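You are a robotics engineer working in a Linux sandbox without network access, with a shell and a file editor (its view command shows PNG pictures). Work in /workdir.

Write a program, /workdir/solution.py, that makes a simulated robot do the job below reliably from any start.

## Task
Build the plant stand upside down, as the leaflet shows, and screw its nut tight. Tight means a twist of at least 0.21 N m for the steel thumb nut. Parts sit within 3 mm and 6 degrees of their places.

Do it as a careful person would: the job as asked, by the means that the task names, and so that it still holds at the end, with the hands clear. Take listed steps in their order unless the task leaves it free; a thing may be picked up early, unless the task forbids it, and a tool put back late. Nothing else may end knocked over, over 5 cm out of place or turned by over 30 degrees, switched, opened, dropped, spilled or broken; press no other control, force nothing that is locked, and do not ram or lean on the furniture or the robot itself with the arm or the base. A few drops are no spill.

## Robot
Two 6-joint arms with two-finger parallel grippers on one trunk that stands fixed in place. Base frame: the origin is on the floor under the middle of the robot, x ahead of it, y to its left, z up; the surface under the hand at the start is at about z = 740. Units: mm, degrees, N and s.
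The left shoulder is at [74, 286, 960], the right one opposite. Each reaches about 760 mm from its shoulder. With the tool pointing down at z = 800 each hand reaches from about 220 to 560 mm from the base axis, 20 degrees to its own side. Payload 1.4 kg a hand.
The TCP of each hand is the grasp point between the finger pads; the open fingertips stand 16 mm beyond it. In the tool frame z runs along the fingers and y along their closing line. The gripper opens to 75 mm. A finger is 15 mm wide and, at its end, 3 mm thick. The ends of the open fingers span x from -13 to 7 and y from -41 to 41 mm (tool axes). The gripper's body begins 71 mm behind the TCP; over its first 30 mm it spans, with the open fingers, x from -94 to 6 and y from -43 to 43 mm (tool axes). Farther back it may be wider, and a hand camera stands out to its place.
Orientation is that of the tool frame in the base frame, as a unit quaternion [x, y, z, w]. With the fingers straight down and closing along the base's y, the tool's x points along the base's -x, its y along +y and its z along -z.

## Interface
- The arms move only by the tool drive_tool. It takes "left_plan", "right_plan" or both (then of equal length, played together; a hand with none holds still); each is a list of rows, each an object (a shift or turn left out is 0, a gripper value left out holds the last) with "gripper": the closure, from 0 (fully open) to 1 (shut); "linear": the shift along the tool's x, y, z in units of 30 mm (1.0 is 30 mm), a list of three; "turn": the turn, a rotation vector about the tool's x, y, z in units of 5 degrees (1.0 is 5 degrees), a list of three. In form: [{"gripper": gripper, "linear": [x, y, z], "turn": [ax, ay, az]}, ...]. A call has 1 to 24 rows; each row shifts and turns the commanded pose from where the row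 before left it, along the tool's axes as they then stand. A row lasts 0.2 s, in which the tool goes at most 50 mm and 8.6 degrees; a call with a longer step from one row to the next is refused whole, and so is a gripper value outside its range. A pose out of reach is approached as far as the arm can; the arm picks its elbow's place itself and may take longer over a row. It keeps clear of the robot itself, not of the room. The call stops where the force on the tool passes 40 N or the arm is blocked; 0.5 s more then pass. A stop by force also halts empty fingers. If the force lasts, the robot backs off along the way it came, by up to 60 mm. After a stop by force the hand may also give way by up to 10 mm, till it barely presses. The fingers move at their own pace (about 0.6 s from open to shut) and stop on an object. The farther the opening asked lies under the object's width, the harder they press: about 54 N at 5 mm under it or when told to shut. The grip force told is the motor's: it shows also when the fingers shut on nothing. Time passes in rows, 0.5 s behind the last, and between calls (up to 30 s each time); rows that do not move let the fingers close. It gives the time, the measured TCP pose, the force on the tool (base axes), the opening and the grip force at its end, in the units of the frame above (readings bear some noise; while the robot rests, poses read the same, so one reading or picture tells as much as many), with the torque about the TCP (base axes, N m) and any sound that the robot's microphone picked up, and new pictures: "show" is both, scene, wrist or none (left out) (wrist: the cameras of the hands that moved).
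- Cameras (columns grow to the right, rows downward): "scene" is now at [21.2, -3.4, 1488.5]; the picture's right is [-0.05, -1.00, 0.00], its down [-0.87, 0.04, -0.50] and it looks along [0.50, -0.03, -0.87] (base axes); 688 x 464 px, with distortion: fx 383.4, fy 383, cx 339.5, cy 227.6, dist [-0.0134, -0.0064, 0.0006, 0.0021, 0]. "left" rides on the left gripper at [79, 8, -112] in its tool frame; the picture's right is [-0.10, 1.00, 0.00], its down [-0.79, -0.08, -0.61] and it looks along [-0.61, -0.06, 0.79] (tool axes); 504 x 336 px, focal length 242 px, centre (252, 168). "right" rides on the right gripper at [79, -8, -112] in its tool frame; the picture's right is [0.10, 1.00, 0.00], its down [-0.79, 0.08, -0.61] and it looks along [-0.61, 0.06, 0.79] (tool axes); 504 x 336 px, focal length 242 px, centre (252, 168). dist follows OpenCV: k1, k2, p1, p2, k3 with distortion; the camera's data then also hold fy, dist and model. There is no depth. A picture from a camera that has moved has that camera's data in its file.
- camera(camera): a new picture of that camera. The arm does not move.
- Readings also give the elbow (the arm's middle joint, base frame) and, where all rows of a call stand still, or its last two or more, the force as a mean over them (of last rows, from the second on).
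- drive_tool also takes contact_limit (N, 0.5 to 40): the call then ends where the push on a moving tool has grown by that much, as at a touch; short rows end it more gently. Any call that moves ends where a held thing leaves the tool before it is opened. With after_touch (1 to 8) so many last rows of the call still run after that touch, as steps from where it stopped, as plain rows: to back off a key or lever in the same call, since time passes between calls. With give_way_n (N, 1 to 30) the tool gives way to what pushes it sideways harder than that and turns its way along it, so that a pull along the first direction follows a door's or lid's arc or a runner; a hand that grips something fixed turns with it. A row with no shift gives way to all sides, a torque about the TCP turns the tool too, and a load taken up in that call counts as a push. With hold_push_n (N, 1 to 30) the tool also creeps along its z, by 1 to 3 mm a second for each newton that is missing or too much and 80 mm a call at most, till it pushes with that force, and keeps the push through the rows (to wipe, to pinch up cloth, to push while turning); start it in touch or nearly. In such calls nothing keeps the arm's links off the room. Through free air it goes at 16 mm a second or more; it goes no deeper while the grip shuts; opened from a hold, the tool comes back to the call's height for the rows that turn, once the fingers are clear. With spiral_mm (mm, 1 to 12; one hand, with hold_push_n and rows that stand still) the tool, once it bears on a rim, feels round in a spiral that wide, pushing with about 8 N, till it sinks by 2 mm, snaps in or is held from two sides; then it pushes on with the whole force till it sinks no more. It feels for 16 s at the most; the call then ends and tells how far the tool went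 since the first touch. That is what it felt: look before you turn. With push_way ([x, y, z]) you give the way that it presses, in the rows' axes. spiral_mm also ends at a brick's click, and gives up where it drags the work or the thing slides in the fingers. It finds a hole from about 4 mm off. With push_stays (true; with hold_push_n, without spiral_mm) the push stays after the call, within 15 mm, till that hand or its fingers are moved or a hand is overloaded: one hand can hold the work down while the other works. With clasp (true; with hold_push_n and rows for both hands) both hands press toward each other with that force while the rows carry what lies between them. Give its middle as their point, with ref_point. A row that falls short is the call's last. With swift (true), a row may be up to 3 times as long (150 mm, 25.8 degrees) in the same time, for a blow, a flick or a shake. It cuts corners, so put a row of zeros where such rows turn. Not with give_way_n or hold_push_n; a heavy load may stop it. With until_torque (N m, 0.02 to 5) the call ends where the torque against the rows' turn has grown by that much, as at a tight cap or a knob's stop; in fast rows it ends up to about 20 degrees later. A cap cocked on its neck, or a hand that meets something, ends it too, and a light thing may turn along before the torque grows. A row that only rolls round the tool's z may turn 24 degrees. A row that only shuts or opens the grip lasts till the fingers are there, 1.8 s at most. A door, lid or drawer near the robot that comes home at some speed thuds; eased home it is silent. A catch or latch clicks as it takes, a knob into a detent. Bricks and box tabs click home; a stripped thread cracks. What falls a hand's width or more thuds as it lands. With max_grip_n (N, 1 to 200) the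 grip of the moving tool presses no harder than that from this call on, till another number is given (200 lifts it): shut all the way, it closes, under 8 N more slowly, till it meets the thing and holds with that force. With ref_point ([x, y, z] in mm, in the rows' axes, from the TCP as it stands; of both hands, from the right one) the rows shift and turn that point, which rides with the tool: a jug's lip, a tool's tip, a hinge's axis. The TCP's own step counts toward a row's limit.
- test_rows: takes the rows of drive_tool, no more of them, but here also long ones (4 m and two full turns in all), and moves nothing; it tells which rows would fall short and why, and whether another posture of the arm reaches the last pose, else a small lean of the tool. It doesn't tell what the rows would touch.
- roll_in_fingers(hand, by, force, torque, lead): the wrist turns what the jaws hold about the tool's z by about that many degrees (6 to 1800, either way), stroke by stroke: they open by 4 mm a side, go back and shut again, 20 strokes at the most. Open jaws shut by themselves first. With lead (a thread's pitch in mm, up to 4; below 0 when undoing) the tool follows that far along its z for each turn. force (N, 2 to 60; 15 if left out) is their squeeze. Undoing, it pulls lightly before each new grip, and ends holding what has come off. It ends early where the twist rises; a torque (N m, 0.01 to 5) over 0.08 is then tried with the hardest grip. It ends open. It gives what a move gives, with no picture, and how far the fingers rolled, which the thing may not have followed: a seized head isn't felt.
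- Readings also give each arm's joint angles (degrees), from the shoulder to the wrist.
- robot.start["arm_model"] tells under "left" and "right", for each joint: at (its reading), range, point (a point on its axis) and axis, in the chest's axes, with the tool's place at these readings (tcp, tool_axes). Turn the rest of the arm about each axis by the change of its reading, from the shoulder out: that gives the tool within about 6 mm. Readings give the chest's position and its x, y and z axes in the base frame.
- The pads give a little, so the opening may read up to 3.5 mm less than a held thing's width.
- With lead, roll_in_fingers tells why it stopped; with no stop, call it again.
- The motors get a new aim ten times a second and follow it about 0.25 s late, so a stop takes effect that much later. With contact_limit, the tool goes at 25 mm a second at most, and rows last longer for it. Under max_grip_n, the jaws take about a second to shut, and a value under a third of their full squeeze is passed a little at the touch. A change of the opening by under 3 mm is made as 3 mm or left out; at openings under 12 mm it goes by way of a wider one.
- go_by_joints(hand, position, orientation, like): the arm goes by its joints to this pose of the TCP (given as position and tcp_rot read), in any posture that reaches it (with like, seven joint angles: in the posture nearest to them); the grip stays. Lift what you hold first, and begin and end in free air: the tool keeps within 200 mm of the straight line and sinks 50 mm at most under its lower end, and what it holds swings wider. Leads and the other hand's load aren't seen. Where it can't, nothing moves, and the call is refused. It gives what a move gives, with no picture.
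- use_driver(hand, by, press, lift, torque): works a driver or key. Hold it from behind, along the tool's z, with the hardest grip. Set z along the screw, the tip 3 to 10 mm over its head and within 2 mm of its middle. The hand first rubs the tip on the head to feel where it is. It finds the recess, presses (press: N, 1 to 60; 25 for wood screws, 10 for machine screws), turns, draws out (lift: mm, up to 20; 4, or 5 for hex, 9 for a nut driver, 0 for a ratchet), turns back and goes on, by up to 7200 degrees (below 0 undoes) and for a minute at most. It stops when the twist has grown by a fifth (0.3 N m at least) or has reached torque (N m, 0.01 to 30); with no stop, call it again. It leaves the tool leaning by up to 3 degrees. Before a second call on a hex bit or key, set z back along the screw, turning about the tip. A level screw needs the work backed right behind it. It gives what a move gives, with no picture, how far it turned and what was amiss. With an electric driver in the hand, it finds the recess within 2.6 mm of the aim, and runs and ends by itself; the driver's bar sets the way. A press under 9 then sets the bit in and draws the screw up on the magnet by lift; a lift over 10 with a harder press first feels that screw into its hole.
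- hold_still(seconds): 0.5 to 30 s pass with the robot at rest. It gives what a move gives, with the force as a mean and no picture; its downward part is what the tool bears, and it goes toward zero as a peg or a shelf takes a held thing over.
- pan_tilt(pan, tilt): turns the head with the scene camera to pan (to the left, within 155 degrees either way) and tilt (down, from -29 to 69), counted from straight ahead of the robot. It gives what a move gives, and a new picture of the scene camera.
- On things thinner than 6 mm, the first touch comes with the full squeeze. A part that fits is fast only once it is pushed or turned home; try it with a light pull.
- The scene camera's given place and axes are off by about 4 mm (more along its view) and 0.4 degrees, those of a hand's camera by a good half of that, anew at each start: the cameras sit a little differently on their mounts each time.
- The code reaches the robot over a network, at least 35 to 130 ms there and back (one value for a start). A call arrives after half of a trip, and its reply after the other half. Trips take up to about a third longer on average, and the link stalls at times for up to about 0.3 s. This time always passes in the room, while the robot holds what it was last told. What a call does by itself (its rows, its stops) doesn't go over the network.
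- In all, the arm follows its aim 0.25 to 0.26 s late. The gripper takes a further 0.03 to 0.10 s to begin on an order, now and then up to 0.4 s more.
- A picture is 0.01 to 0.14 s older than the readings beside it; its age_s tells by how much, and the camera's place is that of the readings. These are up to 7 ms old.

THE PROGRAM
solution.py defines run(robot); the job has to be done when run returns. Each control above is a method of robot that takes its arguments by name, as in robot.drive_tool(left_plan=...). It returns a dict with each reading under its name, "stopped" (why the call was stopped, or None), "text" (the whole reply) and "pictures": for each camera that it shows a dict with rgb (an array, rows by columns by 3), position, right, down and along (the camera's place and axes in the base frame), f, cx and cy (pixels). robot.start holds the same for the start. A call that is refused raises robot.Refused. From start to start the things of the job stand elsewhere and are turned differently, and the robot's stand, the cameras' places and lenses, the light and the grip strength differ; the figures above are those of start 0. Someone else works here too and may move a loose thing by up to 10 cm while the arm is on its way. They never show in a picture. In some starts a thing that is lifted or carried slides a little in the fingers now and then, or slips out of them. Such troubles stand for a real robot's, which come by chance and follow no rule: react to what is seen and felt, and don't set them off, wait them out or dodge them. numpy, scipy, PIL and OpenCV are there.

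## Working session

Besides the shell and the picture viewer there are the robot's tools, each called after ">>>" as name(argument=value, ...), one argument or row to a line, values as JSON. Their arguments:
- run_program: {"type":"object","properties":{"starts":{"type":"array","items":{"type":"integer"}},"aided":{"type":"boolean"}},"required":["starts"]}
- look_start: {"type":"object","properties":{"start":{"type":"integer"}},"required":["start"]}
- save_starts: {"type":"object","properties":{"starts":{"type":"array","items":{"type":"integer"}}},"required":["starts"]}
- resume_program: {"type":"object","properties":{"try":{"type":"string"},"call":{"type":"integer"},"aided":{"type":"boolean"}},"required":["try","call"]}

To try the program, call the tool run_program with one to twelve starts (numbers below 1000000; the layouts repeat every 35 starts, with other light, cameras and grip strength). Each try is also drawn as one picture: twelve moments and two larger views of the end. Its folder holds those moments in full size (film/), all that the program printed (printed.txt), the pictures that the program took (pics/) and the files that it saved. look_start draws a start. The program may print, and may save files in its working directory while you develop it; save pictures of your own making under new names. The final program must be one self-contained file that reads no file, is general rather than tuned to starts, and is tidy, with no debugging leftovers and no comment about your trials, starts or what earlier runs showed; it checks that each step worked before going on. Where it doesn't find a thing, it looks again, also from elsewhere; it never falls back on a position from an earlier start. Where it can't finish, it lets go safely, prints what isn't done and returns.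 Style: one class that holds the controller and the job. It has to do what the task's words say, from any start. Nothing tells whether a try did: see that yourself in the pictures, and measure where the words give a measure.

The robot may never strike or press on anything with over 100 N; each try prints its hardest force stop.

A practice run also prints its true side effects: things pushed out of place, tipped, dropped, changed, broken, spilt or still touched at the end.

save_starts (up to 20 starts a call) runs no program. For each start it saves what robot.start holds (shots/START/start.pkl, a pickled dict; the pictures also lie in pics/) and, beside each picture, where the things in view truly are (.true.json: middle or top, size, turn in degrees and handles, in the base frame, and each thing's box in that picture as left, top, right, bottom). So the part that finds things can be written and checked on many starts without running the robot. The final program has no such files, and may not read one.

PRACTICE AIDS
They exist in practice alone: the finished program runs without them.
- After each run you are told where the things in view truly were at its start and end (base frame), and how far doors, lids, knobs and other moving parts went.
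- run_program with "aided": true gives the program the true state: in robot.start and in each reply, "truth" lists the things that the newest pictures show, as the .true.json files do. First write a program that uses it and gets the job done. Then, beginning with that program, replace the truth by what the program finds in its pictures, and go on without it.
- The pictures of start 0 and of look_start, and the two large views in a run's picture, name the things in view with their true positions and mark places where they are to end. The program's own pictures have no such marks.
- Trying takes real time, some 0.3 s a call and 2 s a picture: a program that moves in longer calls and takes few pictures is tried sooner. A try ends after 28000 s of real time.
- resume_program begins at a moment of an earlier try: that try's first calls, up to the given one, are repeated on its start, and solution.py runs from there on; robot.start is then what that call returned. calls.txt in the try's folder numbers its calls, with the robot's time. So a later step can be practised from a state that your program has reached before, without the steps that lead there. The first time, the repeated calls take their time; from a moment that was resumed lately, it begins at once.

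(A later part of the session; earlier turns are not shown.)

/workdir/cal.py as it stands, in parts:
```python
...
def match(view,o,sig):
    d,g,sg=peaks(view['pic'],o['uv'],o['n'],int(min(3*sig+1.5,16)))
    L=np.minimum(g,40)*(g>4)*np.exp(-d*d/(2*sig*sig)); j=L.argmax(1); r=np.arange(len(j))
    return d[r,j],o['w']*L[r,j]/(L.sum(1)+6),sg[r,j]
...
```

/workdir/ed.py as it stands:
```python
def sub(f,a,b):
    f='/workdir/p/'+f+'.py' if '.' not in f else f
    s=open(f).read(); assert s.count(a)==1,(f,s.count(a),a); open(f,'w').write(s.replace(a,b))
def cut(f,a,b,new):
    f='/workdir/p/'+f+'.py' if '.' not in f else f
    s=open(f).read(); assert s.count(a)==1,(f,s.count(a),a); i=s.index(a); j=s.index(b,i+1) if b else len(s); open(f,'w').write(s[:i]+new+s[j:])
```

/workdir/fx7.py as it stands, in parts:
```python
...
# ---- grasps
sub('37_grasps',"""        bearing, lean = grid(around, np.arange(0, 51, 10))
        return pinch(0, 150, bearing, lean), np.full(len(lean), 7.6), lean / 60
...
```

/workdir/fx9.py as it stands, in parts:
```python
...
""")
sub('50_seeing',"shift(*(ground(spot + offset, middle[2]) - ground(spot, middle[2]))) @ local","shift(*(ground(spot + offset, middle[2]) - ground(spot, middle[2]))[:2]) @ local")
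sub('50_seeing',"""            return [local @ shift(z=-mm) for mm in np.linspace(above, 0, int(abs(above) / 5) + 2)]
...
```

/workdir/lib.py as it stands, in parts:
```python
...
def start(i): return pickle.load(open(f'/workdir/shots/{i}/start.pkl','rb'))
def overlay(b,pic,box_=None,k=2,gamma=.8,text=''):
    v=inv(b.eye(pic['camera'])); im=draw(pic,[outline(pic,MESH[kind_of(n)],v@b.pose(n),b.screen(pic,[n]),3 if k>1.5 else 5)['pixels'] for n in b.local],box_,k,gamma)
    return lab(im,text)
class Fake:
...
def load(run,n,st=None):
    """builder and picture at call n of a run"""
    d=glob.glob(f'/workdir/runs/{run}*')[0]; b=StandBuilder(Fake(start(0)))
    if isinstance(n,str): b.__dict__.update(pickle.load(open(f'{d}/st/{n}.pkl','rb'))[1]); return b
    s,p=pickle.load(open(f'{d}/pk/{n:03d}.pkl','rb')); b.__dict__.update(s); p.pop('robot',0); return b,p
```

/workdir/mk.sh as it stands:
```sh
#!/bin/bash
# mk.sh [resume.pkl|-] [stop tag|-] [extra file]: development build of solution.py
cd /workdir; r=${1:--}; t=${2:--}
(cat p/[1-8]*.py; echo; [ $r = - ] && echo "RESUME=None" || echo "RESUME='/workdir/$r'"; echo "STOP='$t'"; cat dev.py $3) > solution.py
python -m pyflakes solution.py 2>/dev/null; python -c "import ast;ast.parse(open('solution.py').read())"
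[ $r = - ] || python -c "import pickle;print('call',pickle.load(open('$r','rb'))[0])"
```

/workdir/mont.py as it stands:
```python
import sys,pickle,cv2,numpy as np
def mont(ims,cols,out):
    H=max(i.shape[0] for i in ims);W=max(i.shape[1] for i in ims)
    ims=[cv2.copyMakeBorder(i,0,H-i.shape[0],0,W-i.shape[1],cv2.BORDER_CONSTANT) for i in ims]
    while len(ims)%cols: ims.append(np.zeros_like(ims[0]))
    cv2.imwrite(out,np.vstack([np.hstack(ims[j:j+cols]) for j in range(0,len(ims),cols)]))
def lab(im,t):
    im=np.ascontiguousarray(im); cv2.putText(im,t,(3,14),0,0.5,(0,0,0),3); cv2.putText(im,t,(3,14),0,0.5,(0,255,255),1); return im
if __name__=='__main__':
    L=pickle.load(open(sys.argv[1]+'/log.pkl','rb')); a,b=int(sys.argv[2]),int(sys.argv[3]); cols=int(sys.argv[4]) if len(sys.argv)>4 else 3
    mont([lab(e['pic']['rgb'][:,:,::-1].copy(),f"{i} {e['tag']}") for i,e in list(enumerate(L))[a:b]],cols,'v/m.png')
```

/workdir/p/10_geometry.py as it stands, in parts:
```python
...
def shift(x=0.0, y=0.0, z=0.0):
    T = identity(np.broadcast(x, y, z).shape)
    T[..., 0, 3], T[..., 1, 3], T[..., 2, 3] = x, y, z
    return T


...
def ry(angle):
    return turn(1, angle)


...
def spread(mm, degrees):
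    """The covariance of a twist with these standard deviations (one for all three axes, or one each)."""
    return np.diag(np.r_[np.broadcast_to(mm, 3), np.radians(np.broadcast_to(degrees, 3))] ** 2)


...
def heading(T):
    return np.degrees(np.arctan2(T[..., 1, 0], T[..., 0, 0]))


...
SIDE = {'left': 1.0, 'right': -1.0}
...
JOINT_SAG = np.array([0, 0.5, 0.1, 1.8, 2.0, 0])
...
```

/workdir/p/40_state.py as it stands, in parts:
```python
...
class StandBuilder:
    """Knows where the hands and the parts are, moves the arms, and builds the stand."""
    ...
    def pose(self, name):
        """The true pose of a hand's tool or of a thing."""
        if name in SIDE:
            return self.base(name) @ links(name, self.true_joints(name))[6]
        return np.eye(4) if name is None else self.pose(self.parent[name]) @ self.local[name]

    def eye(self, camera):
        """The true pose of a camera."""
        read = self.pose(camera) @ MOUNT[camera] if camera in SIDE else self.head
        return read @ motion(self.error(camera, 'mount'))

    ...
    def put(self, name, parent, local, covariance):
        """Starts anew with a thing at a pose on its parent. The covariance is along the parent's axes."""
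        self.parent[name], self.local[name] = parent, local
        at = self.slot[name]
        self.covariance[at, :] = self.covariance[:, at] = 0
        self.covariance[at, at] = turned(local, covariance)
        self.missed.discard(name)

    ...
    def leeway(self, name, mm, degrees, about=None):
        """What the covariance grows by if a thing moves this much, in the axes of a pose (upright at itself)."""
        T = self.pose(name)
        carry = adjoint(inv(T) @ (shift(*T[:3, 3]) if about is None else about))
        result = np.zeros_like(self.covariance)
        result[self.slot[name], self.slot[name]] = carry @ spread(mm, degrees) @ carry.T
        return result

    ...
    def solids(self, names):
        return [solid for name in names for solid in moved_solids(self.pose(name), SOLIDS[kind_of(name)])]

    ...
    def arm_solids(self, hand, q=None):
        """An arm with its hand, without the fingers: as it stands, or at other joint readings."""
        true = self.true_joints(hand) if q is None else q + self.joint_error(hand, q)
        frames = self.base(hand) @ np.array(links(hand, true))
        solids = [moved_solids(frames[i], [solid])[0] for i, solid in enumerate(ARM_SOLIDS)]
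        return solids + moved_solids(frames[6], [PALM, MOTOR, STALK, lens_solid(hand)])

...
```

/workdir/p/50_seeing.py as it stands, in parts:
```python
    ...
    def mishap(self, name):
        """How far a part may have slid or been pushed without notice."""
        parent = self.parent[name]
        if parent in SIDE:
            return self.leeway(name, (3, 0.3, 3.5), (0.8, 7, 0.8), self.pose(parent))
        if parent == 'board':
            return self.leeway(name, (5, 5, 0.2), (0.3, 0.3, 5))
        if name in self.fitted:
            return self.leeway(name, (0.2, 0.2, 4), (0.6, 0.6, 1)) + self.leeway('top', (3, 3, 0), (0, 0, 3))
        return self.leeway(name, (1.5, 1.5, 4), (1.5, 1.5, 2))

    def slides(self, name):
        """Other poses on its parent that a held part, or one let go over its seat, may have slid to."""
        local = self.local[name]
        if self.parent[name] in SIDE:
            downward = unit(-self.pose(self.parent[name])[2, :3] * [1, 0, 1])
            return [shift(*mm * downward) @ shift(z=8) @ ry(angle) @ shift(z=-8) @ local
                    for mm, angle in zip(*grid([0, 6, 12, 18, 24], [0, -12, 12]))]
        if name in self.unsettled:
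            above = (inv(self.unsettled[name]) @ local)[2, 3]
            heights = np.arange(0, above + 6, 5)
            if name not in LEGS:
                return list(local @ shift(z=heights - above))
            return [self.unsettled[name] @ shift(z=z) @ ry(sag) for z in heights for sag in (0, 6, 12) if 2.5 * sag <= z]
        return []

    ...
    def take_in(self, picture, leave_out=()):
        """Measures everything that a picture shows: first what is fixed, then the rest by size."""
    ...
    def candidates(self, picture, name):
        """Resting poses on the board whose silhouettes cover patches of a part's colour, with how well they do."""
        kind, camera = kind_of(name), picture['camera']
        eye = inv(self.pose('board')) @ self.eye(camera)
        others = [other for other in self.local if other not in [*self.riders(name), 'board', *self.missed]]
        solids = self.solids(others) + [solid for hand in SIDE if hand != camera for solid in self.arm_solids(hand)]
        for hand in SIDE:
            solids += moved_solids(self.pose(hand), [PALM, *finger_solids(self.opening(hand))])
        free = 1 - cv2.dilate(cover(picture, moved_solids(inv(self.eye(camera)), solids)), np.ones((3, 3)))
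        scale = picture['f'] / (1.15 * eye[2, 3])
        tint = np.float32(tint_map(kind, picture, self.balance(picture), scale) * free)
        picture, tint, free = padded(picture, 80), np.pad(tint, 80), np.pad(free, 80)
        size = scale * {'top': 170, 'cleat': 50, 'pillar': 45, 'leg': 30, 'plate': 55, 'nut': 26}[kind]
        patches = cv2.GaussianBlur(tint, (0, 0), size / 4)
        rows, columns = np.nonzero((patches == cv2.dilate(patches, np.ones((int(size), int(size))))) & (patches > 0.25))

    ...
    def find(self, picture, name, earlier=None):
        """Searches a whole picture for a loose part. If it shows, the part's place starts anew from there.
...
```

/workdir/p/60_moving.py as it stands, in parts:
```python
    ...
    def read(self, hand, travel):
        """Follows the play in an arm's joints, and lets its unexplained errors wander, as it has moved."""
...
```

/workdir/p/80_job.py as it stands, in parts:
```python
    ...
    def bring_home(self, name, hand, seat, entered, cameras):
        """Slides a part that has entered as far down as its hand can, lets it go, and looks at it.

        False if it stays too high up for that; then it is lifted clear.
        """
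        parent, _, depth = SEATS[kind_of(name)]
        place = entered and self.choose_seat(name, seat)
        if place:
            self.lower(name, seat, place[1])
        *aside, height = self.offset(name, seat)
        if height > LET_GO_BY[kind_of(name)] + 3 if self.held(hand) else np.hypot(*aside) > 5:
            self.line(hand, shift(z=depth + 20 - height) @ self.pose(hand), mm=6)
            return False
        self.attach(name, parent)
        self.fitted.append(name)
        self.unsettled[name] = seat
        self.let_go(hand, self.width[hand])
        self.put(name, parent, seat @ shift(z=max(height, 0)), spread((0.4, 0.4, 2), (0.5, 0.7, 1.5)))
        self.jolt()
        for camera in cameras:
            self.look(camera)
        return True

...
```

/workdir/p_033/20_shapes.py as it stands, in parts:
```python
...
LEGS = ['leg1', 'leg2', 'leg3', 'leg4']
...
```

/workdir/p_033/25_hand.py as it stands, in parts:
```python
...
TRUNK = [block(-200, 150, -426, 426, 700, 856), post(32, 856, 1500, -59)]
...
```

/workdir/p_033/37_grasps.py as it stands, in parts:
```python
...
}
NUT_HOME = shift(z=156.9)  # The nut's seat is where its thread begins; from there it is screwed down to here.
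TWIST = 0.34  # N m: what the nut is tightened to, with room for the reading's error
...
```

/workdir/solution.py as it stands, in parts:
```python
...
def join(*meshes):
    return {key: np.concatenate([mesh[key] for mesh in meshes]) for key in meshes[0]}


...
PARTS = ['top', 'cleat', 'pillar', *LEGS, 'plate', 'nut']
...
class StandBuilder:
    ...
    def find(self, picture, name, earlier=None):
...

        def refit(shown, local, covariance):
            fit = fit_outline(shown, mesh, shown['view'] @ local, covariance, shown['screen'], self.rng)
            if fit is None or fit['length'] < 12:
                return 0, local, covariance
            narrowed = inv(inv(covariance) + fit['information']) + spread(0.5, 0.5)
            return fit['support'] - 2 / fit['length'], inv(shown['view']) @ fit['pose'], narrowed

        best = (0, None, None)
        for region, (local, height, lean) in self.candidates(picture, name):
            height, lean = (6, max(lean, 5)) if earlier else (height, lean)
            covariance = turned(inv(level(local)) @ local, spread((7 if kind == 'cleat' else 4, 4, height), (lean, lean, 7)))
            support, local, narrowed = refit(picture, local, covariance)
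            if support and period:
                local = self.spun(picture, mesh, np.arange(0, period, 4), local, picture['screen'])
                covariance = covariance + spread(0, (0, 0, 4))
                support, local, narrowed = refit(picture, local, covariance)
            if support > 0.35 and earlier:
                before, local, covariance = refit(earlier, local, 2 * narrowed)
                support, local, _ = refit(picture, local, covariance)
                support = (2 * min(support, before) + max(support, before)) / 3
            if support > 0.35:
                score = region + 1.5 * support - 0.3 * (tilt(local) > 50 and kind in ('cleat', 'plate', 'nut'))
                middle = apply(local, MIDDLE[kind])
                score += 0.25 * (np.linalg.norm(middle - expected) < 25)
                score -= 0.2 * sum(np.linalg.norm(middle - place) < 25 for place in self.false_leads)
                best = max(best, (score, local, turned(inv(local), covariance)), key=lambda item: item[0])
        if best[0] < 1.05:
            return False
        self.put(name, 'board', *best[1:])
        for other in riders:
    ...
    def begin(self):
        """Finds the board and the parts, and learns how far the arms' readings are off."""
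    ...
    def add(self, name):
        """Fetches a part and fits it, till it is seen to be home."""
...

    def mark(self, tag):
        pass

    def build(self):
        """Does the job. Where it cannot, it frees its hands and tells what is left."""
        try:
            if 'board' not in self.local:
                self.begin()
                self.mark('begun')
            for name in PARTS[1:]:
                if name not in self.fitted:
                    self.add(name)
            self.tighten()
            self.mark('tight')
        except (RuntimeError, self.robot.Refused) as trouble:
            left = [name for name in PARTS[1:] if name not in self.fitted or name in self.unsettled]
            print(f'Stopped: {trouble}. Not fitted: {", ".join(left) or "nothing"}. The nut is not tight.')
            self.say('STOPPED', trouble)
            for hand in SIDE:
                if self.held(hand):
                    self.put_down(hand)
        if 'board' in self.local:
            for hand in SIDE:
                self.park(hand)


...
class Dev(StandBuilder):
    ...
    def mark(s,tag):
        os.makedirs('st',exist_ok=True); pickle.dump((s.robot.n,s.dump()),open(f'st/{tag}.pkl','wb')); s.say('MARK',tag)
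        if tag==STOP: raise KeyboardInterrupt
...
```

```bash
cd /workdir; export OMP_NUM_THREADS=1 OPENBLAS_NUM_THREADS=1
cat > fx10.py <<'E'
from ed import *
sub('37_grasps',"NUT_HOME =","LEG_SAG = shift(-0.5, 0, -0.3) @ ry(2.2)  # how a leg hangs in the play of its slot\nNUT_HOME =")
sub('80_job',"""        self.put(name, parent, seat @ shift(z=max(height, 0)), spread((0.4, 0.4, 2), (0.5, 0.7, 1.5)))
""","""        resting = seat @ shift(z=max(height, 0)) @ (LEG_SAG if name in LEGS else np.eye(4))
        self.put(name, parent, resting, spread((0.5, 0.5, 2), (0.7, 0.7, 1.5)))
""")
sub('50_seeing',"""            return [self.unsettled[name] @ shift(z=z) @ ry(sag) for z in heights for sag in (0, 6, 12) if 2.5 * sag <= z]
""","""            return [self.unsettled[name] @ shift(z=z) @ LEG_SAG @ ry(sag) for z in heights for sag in (0, 4, 9) if 3 * sag <= z]
""")
sub('50_seeing',"""        if name in self.fitted:
            return self.leeway(name, (0.2, 0.2, 4), (0.6, 0.6, 1)) + self.leeway('top', (3, 3, 0), (0, 0, 3))
""","""        if name in self.unsettled:
            return self.leeway(name, (0.5, 0.5, 4), (2, 2, 1.5))
        if name in self.fitted:
            return self.leeway(name, (0.2, 0.2, 4), (0.6, 0.6, 1)) + self.leeway('top', (3, 3, 0), (0, 0, 3))
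""")
sub('50_seeing',"""        solids = self.solids(others) + [solid for hand in SIDE if hand != camera for solid in self.arm_solids(hand)]
""","""        solids = self.solids(others) + [solid for hand in SIDE if hand != camera for solid in self.arm_solids(hand)]
        solids += TRUNK[:1] * (camera not in SIDE)
""")
E
python fx10.py
cat > u4.py <<'E'
exec(open('lib.py').read())
def load_old(run,n):
    d=glob.glob(f'/workdir/runs/{run}*')[0]; b=StandBuilder(Fake(start(0)))
    s,p=pickle.load(open(f'{d}/pk/{n:03d}.pkl','rb')); p.pop('robot',0)
    old={k:s.pop(k) for k in('slot','errors','covariance')}; b.__dict__.update(s)
    idx=np.concatenate([np.arange(6)+b.slot[k].start for k in old['slot']])
    b.errors[idx]=old['errors']; b.covariance[np.ix_(idx,idx)]=old['covariance']
    for h in SIDE: b.errors[b.slot[h,'sag']]-=JOINT_SAG
    return b,p
E
grep -n "find\|locate\|Trace\|Error" runs/033_start102/log.txt | cut -c1-200 | head -40; python -c "
import json;d=json.load(open('shots/32/pics/000_scene.true.json'));print(d)" | cut -c1-1500; ls runs/033_start102/pk | head -30
```

```text
1:[0 0s] find top True [ 271.3 -405.2  752.1] yaw 45 tilt 0 board:0.68/82/0 top:0.64/213/0
3:[3 9s] find top True [ 270.7 -404.5  752.7] yaw 44 tilt 0 top:0.67/212/0
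4:[3 9s] find cleat True [302.9 -37.3 740. ] yaw 45 tilt 1 cleat:0.49/102/2 WIDE-cleat:0.49/102/3
5:[3 9s] find pillar True [430.2 -12.3 751.9] yaw -4 tilt 0 pillar:0.86/115/0
6:[3 9s] find plate True [ 443.1 -322.5  752. ] yaw -46 tilt 0 plate:0.84/52/0
7:[3 9s] find nut True [ 188.6 -210.8  766.7] yaw 74 tilt 90 nut:0.61/18/0
15:[21 51s] find top True [ 268.  -402.1  752.9] yaw 43 tilt 0 top:0.69/386/0
16:[21 51s] locate top True
19:[23 57s] find cleat False cleat:0.38/238/5 WIDE-cleat:0.45/194/1
22:[28 69s] find cleat True [314.3 -45.2 734.6] yaw 45 tilt 2 cleat:0.45/252/0 WIDE-cleat:0.43/254/1
24:[30 74s] find cleat False 
26:[33 82s] find cleat True [306.7 -48.7 734.4] yaw 45 tilt 10 cleat:0.54/101/4 WIDE-cleat:0.54/101/4
28:[36 90s] find cleat True [316.7 -47.2 738.1] yaw 43 tilt 9 cleat:0.51/271/0 WIDE-cleat:0.51/268/0
30:Traceback (most recent call last):
47:    if not self.locate(name):
49:  File "solution.py", line 2378, in locate
50:    ok=super().locate(n); s.say('locate',n,ok); return ok
51:  File "solution.py", line 1851, in locate
55:    return second is None or self.find(second, name, first)
57:  File "solution.py", line 2365, in find
58:    ok=super().find(p,name,*a); s.shot(p)
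59:  File "solution.py", line 1278, in find
70:ValueError: zero-size array to reduction operation maximum which has no identity
{'time_s': 0.0, 'things': [{'name': 'round stand top', 'centre': [272.0, -401.0, 839.0], 'size': [174.0, 174.0, 173.0], 'yaw': -136.0, 'tilt': 0, 'foot_top_z': [752.0, 925.0], 'box': [329, 176, 397, 247]}, {'name': 'maple cleat', 'centre': [204.0, -226.0, 761.0], 'size': [130.0, 44.0, 18.0], 'yaw': -41.0, 'tilt': 0, 'foot_top_z': [752.0, 770.0], 'box': [322, 253, 342, 297]}, {'name': 'turned pillar', 'centre': [434.0, -11.0, 815.0], 'size': [48.0, 48.0, 127.0], 'yaw': 86.0, 'tilt': 0, 'foot_top_z': [752.0, 879.0], 'box': [193, 267, 207, 283]}, {'name': 'curved walnut leg', 'centre': [138.0, -507.0, 810.0], 'size': [100.0, 14.0, 96.0], 'yaw': -46.0, 'tilt': 0, 'foot_top_z': [761.0, 858.0], 'box': [430, 185, 441, 213]}, {'name': 'curved walnut leg', 'centre': [98.0, -545.0, 810.0], 'size': [100.0, 14.0, 96.0], 'yaw': -46.0, 'tilt': 0, 'foot_top_z': [761.0, 858.0], 'box': [457, 226, 463, 238]}, {'name': 'curved walnut leg', 'centre': [57.0, -584.0, 810.0], 'size': [100.0, 14.0, 96.0], 'yaw': -46.0, 'tilt': 0, 'foot_top_z': [761.0, 858.0], 'box': [473, 186, 490, 239]}, {'name': 'curved walnut leg', 'centre': [17.0, -623.0, 810.0], 'size': [100.0, 14.0, 96.0], 'yaw': -46.0, 'tilt': 1, 'foot_top_z': [761.0, 858.0], 'box': [497, 187, 514, 239]}, {'name': 'brass leg plate', 'centre': [446.0, -320.0, 758.0], 'size': [60.0, 60.0, 12.0], 'yaw': -25.0, 'tilt': 0, 'foot_top_z': [752.0, 764.0], 'box': [284, 188, 307, 207]}, {'name': 'steel thumb nut', 'centre': [507.0, -96.0, 760.0], 'size
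000.pkl
003.pkl
005.pkl
008.pkl
011.pkl
014.pkl
017.pkl
019.pkl
021.pkl
023.pkl
025.pkl
028.pkl
030.pkl
033.pkl
036.pkl
038.pkl
```

```bash
cd /workdir; export OMP_NUM_THREADS=1 OPENBLAS_NUM_THREADS=1
cat > u5.py <<'E'
exec(open('u4.py').read())
b,p=load_old('033_start102',3)
b.take_in(p,['top'])
for n in ['top','cleat','pillar','plate','nut']:
    if n=='cleat':
        for r,(l,h,le) in b.candidates(p,n): print('  cand',round(r,2),(b.pose('board')@l)[:3,3],heading(b.pose('board')@l),h)
    ok=b.find(p,n); print(n,ok,b.pose(n)[:3,3] if ok else '',heading(b.pose(n)) if ok else '')
cv2.imwrite('v/m.png',overlay(b,p,None,2))
E
python u5.py; python -c "
import json;d=json.load(open('shots/32/pics/000_scene.true.json'))
for t in d['things'][8:]: print(t['name'],t['centre'],t['size'],t['yaw'])"
```

```text
top True [ 270.7  -404.47  752.65] 43.96320873348141
  cand 0.59 [ 205.85 -230.97  752.07] -46.20371027796499 0.3
  cand 0.58 [ 200.34 -232.39  752.07] -34.20371015727756 0.3
  cand 0.57 [311.12 -35.89 740.08] 49.7962895988799 0.3
  cand 0.56 [363.58  17.93 740.08] 49.7962895988799 0.3
  cand 0.55 [350.99   3.29 740.08] 37.79628972494979 0.3
  cand 0.55 [352.81   4.93 740.08] 37.79628972494979 0.3
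cleat True [ 201.15 -229.69  752.06] -41.11202098528032
pillar True [430.39 -13.29 751.98] -3.780937654456924
plate True [ 443.45 -323.37  752.  ] -46.223123587157254
nut False  
steel thumb nut [507.0, -96.0, 760.0] [30.0, 30.0, 17.0] -68.0
leg holder [60.0, -546.0, 768.0] [234.0, 86.0, 32.0] -136.0
plant stand board [245.0, -372.0, 746.0] [800.0, 320.0, 12.0] -136.0
pillar holder [510.0, -230.0, 763.0] [90.0, 90.0, 22.0] -136.0
plant stand leaflet [474.0, -568.0, 873.0] [420.0, 193.0, 265.0] -134.0
```

View /workdir/v/m.png

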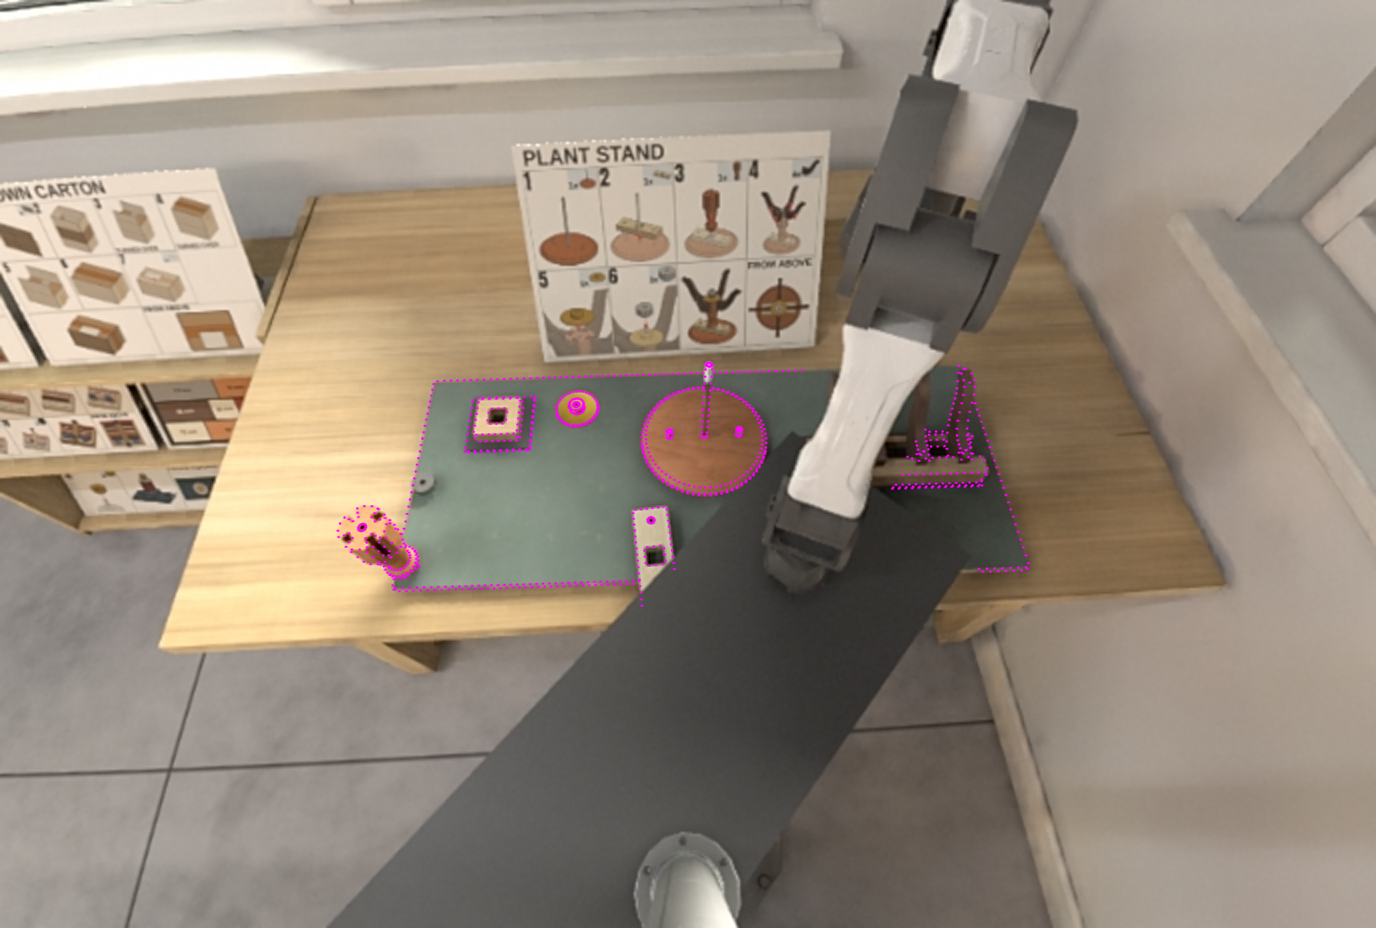

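```bash
cd /workdir; python - <<'E'
import re,glob,collections
R=collections.defaultdict(list)
for f in sorted(glob.glob('runs/03[23]_*/log.txt')):
    cam=None
    for l in open(f):
        m=re.match(r'\[(\d+) .*\] look (\w+)',l)
        if m: cam=(m[1],m[2])
        m=re.match(r'\[(\d+) .*\] find (\w+) True.*? \2:([\d.]+)/(\d+)',l)
        if m and cam and cam[0]==m[1]: R[m[2],cam[1]=='scene'].append((float(m[3]),int(m[4]),f[5:17].split('/')[0],m[1]))
for k,v in sorted(R.items()): print(k,len(v),'median',sorted(v)[len(v)//2][0],[x for x in sorted(v)[:7]])
E
```

```text
('cleat', False) 37 median 0.97 [(0.45, 252, '033_start102', '28'), (0.51, 271, '033_start102', '36'), (0.89, 245, '032_start79', '18'), (0.89, 263, '032_start102', '28'), (0.91, 211, '032_start102', '87'), (0.91, 275, '032_start90', '20'), (0.94, 268, '033_start82', '24')]
('cleat', True) 26 median 0.89 [(0.49, 102, '033_start102', '3'), (0.53, 73, '032_start102', '3'), (0.54, 101, '033_start102', '33'), (0.79, 128, '032_start90', '3'), (0.81, 119, '032_start76', '3'), (0.83, 100, '032_start82', '3'), (0.83, 100, '033_start82', '3')]
('leg4', False) 5 median 0.52 [(0.49, 202, '033_start109', '472'), (0.52, 35, '033_start109', '457'), (0.52, 73, '033_start109', '470'), (0.56, 66, '033_start109', '466'), (0.61, 53, '033_start109', '436')]
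('leg4', True) 1 median 0.51 [(0.51, 51, '033_start109', '444')]
('nut', False) 50 median 0.81 [(0.55, 61, '033_start79', '485'), (0.57, 16, '033_start92', '24'), (0.58, 61, '032_start98', '443'), (0.59, 20, '032_start92', '411'), (0.64, 61, '032_start90', '468'), (0.72, 65, '032_start78', '394'), (0.73, 65, '032_start92', '383')]
('nut', True) 25 median 0.8 [(0.53, 13, '032_start102', '84'), (0.61, 18, '033_start102', '3'), (0.64, 19, '032_start92', '3'), (0.65, 22, '033_start85', '3'), (0.67, 18, '033_start92', '28'), (0.68, 19, '033_start92', '3'), (0.68, 32, '033_start82', '3')]
('pillar', False) 52 median 0.84 [(0.73, 381, '033_start79', '139'), (0.74, 387, '032_start79', '90'), (0.74, 387, '032_start79', '94'), (0.74, 390, '032_start79', '88'), (0.75, 386, '032_start79', '92'), (0.75, 386, '032_start79', '96'), (0.75, 388, '032_start79', '84')]
('pillar', True) 23 median 0.78 [(0.46, 108, '033_start101', '3'), (0.71, 124, '033_start81', '2'), (0.73, 113, '032_start78', '3'), (0.75, 109, '032_start92', '3'), (0.76, 130, '033_start82', '3'), (0.76, 146, '032_start109', '3'), (0.77, 107, '033_start84', '3')]
('plate', False) 21 median 0.87 [(0.52, 54, '033_start82', '94'), (0.73, 157, '033_start84', '324'), (0.75, 158, '033_start84', '315'), (0.79, 158, '032_start92', '327'), (0.8, 163, '032_start78', '353'), (0.81, 162, '032_start90', '423'), (0.82, 162, '033_start92', '453')]
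('plate', True) 25 median 0.87 [(0.64, 29, '032_start82', '3'), (0.66, 28, '033_start82', '3'), (0.78, 45, '033_start92', '3'), (0.81, 45, '032_start92', '3'), (0.83, 52, '033_start101', '365'), (0.83, 54, '033_start83', '3'), (0.84, 52, '033_start102', '3')]
('top', False) 70 median 0.63 [(0.47, 293, '033_start85', '261'), (0.5, 292, '032_start76', '213'), (0.51, 254, '033_start83', '269'), (0.53, 226, '033_start92', '391'), (0.54, 279, '032_start98', '330'), (0.55, 221, '033_start109', '285'), (0.55, 227, '032_start92', '266')]
('top', True) 28 median 0.74 [(0.67, 212, '033_start102', '3'), (0.67, 214, '032_start102', '3'), (0.7, 166, '033_start79', '305'), (0.7, 197, '033_start92', '3'), (0.71, 196, '032_start92', '3'), (0.72, 168, '033_start75', '127'), (0.72, 218, '033_start80', '3')]
```

```bash
cd /workdir; export OMP_NUM_THREADS=1 OPENBLAS_NUM_THREADS=1
cat > fx11.py <<'E'
from ed import *
sub('50_seeing',"""        best = (0, None, None)
        for region""","""        least = 0.6 if kind == 'cleat' and picture['camera'] in SIDE else 0.35  # The cleat has the table's colour.
        best = (0, None, None)
        for region""")
sub('50_seeing',"""            if support > 0.35:
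                score""","""            if support > least:
                score""")
E
python fx11.py
cat > final.py <<'E'
"""Builds the clean solution.py from p/."""
import glob,re,ast
s=''.join(open(f).read() for f in sorted(glob.glob('/workdir/p/[1-9]*.py')))
s=re.sub(r"^ *self\.(mark|say)\(.*\)\n","",s,flags=re.M)
s=s.replace("    def mark(self, tag):\n        pass\n\n","")
a="""            if 'board' not in self.local:
                self.begin()
            for name in PARTS[1:]:
                if name not in self.fitted:
                    self.add(name)
"""
assert a in s
s=s.replace(a,"""            self.begin()
            for name in PARTS[1:]:
                self.add(name)
""")
ast.parse(s); open('/workdir/solution.py','w').write(s)
E
python final.py; python -m pyflakes solution.py; wc -l solution.py; head -30 solution.py; grep -n "enter.*False\|took False\|TRAVEL" runs/033_*/log.txt | cut -c1-120
```

```text
2331 solution.py
"""Builds the plant stand upside down and screws its nut tight.

The parts are found by colour and measured by fitting their outlines to the edges in the pictures.
One Kalman filter holds the parts' places together with the errors of the arms and the cameras.
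Poses are 4 x 4 matrices in mm. Angles are degrees, except in twists (shift, then rotation vector).
"""
import heapq
import re

import cv2
import numpy as np
from scipy.spatial.transform import Rotation


# ---------------------------------------------------------------- poses

def unit(v):
    v = np.asarray(v, float)
    return v / (np.linalg.norm(v, axis=-1, keepdims=True) + 1e-12)


def identity(shape=()):
    return np.broadcast_to(np.eye(4), shape + (4, 4)).copy()


def shift(x=0.0, y=0.0, z=0.0):
    T = identity(np.broadcast(x, y, z).shape)
    T[..., 0, 3], T[..., 1, 3], T[..., 2, 3] = x, y, z
    return T

runs/033_start101/log.txt:273:[464 638s] enter nut False
runs/033_start109/log.txt:50:[74 110s] enter cleat False
runs/033_start80/log.txt:167:[260 359s] enter leg3 False
runs/033_start80/log.txt:262:[418 546s]  took False gap 55.9 
runs/033_start84/log.txt:101:[147 212s] enter leg1 False
runs/033_start84/log.txt:206:[318 425s]  took False gap 47.1 
runs/033_start85/log.txt:112:[181 262s] TRAVEL FAILED left [173.5  97.3 980.1]
runs/033_start92/log.txt:39:[41 78s]  took False gap 69.8 
runs/033_start92/log.txt:136:[198 280s] enter leg1 False
python3.13: No module named pyflakes
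```

```bash
cd /workdir; ./mk.sh; rm -rf p_034; cp -r p p_034; df -h /workdir | tail -1
```

```text
/dev/vda        252G  6.5G   75G   8% /
```

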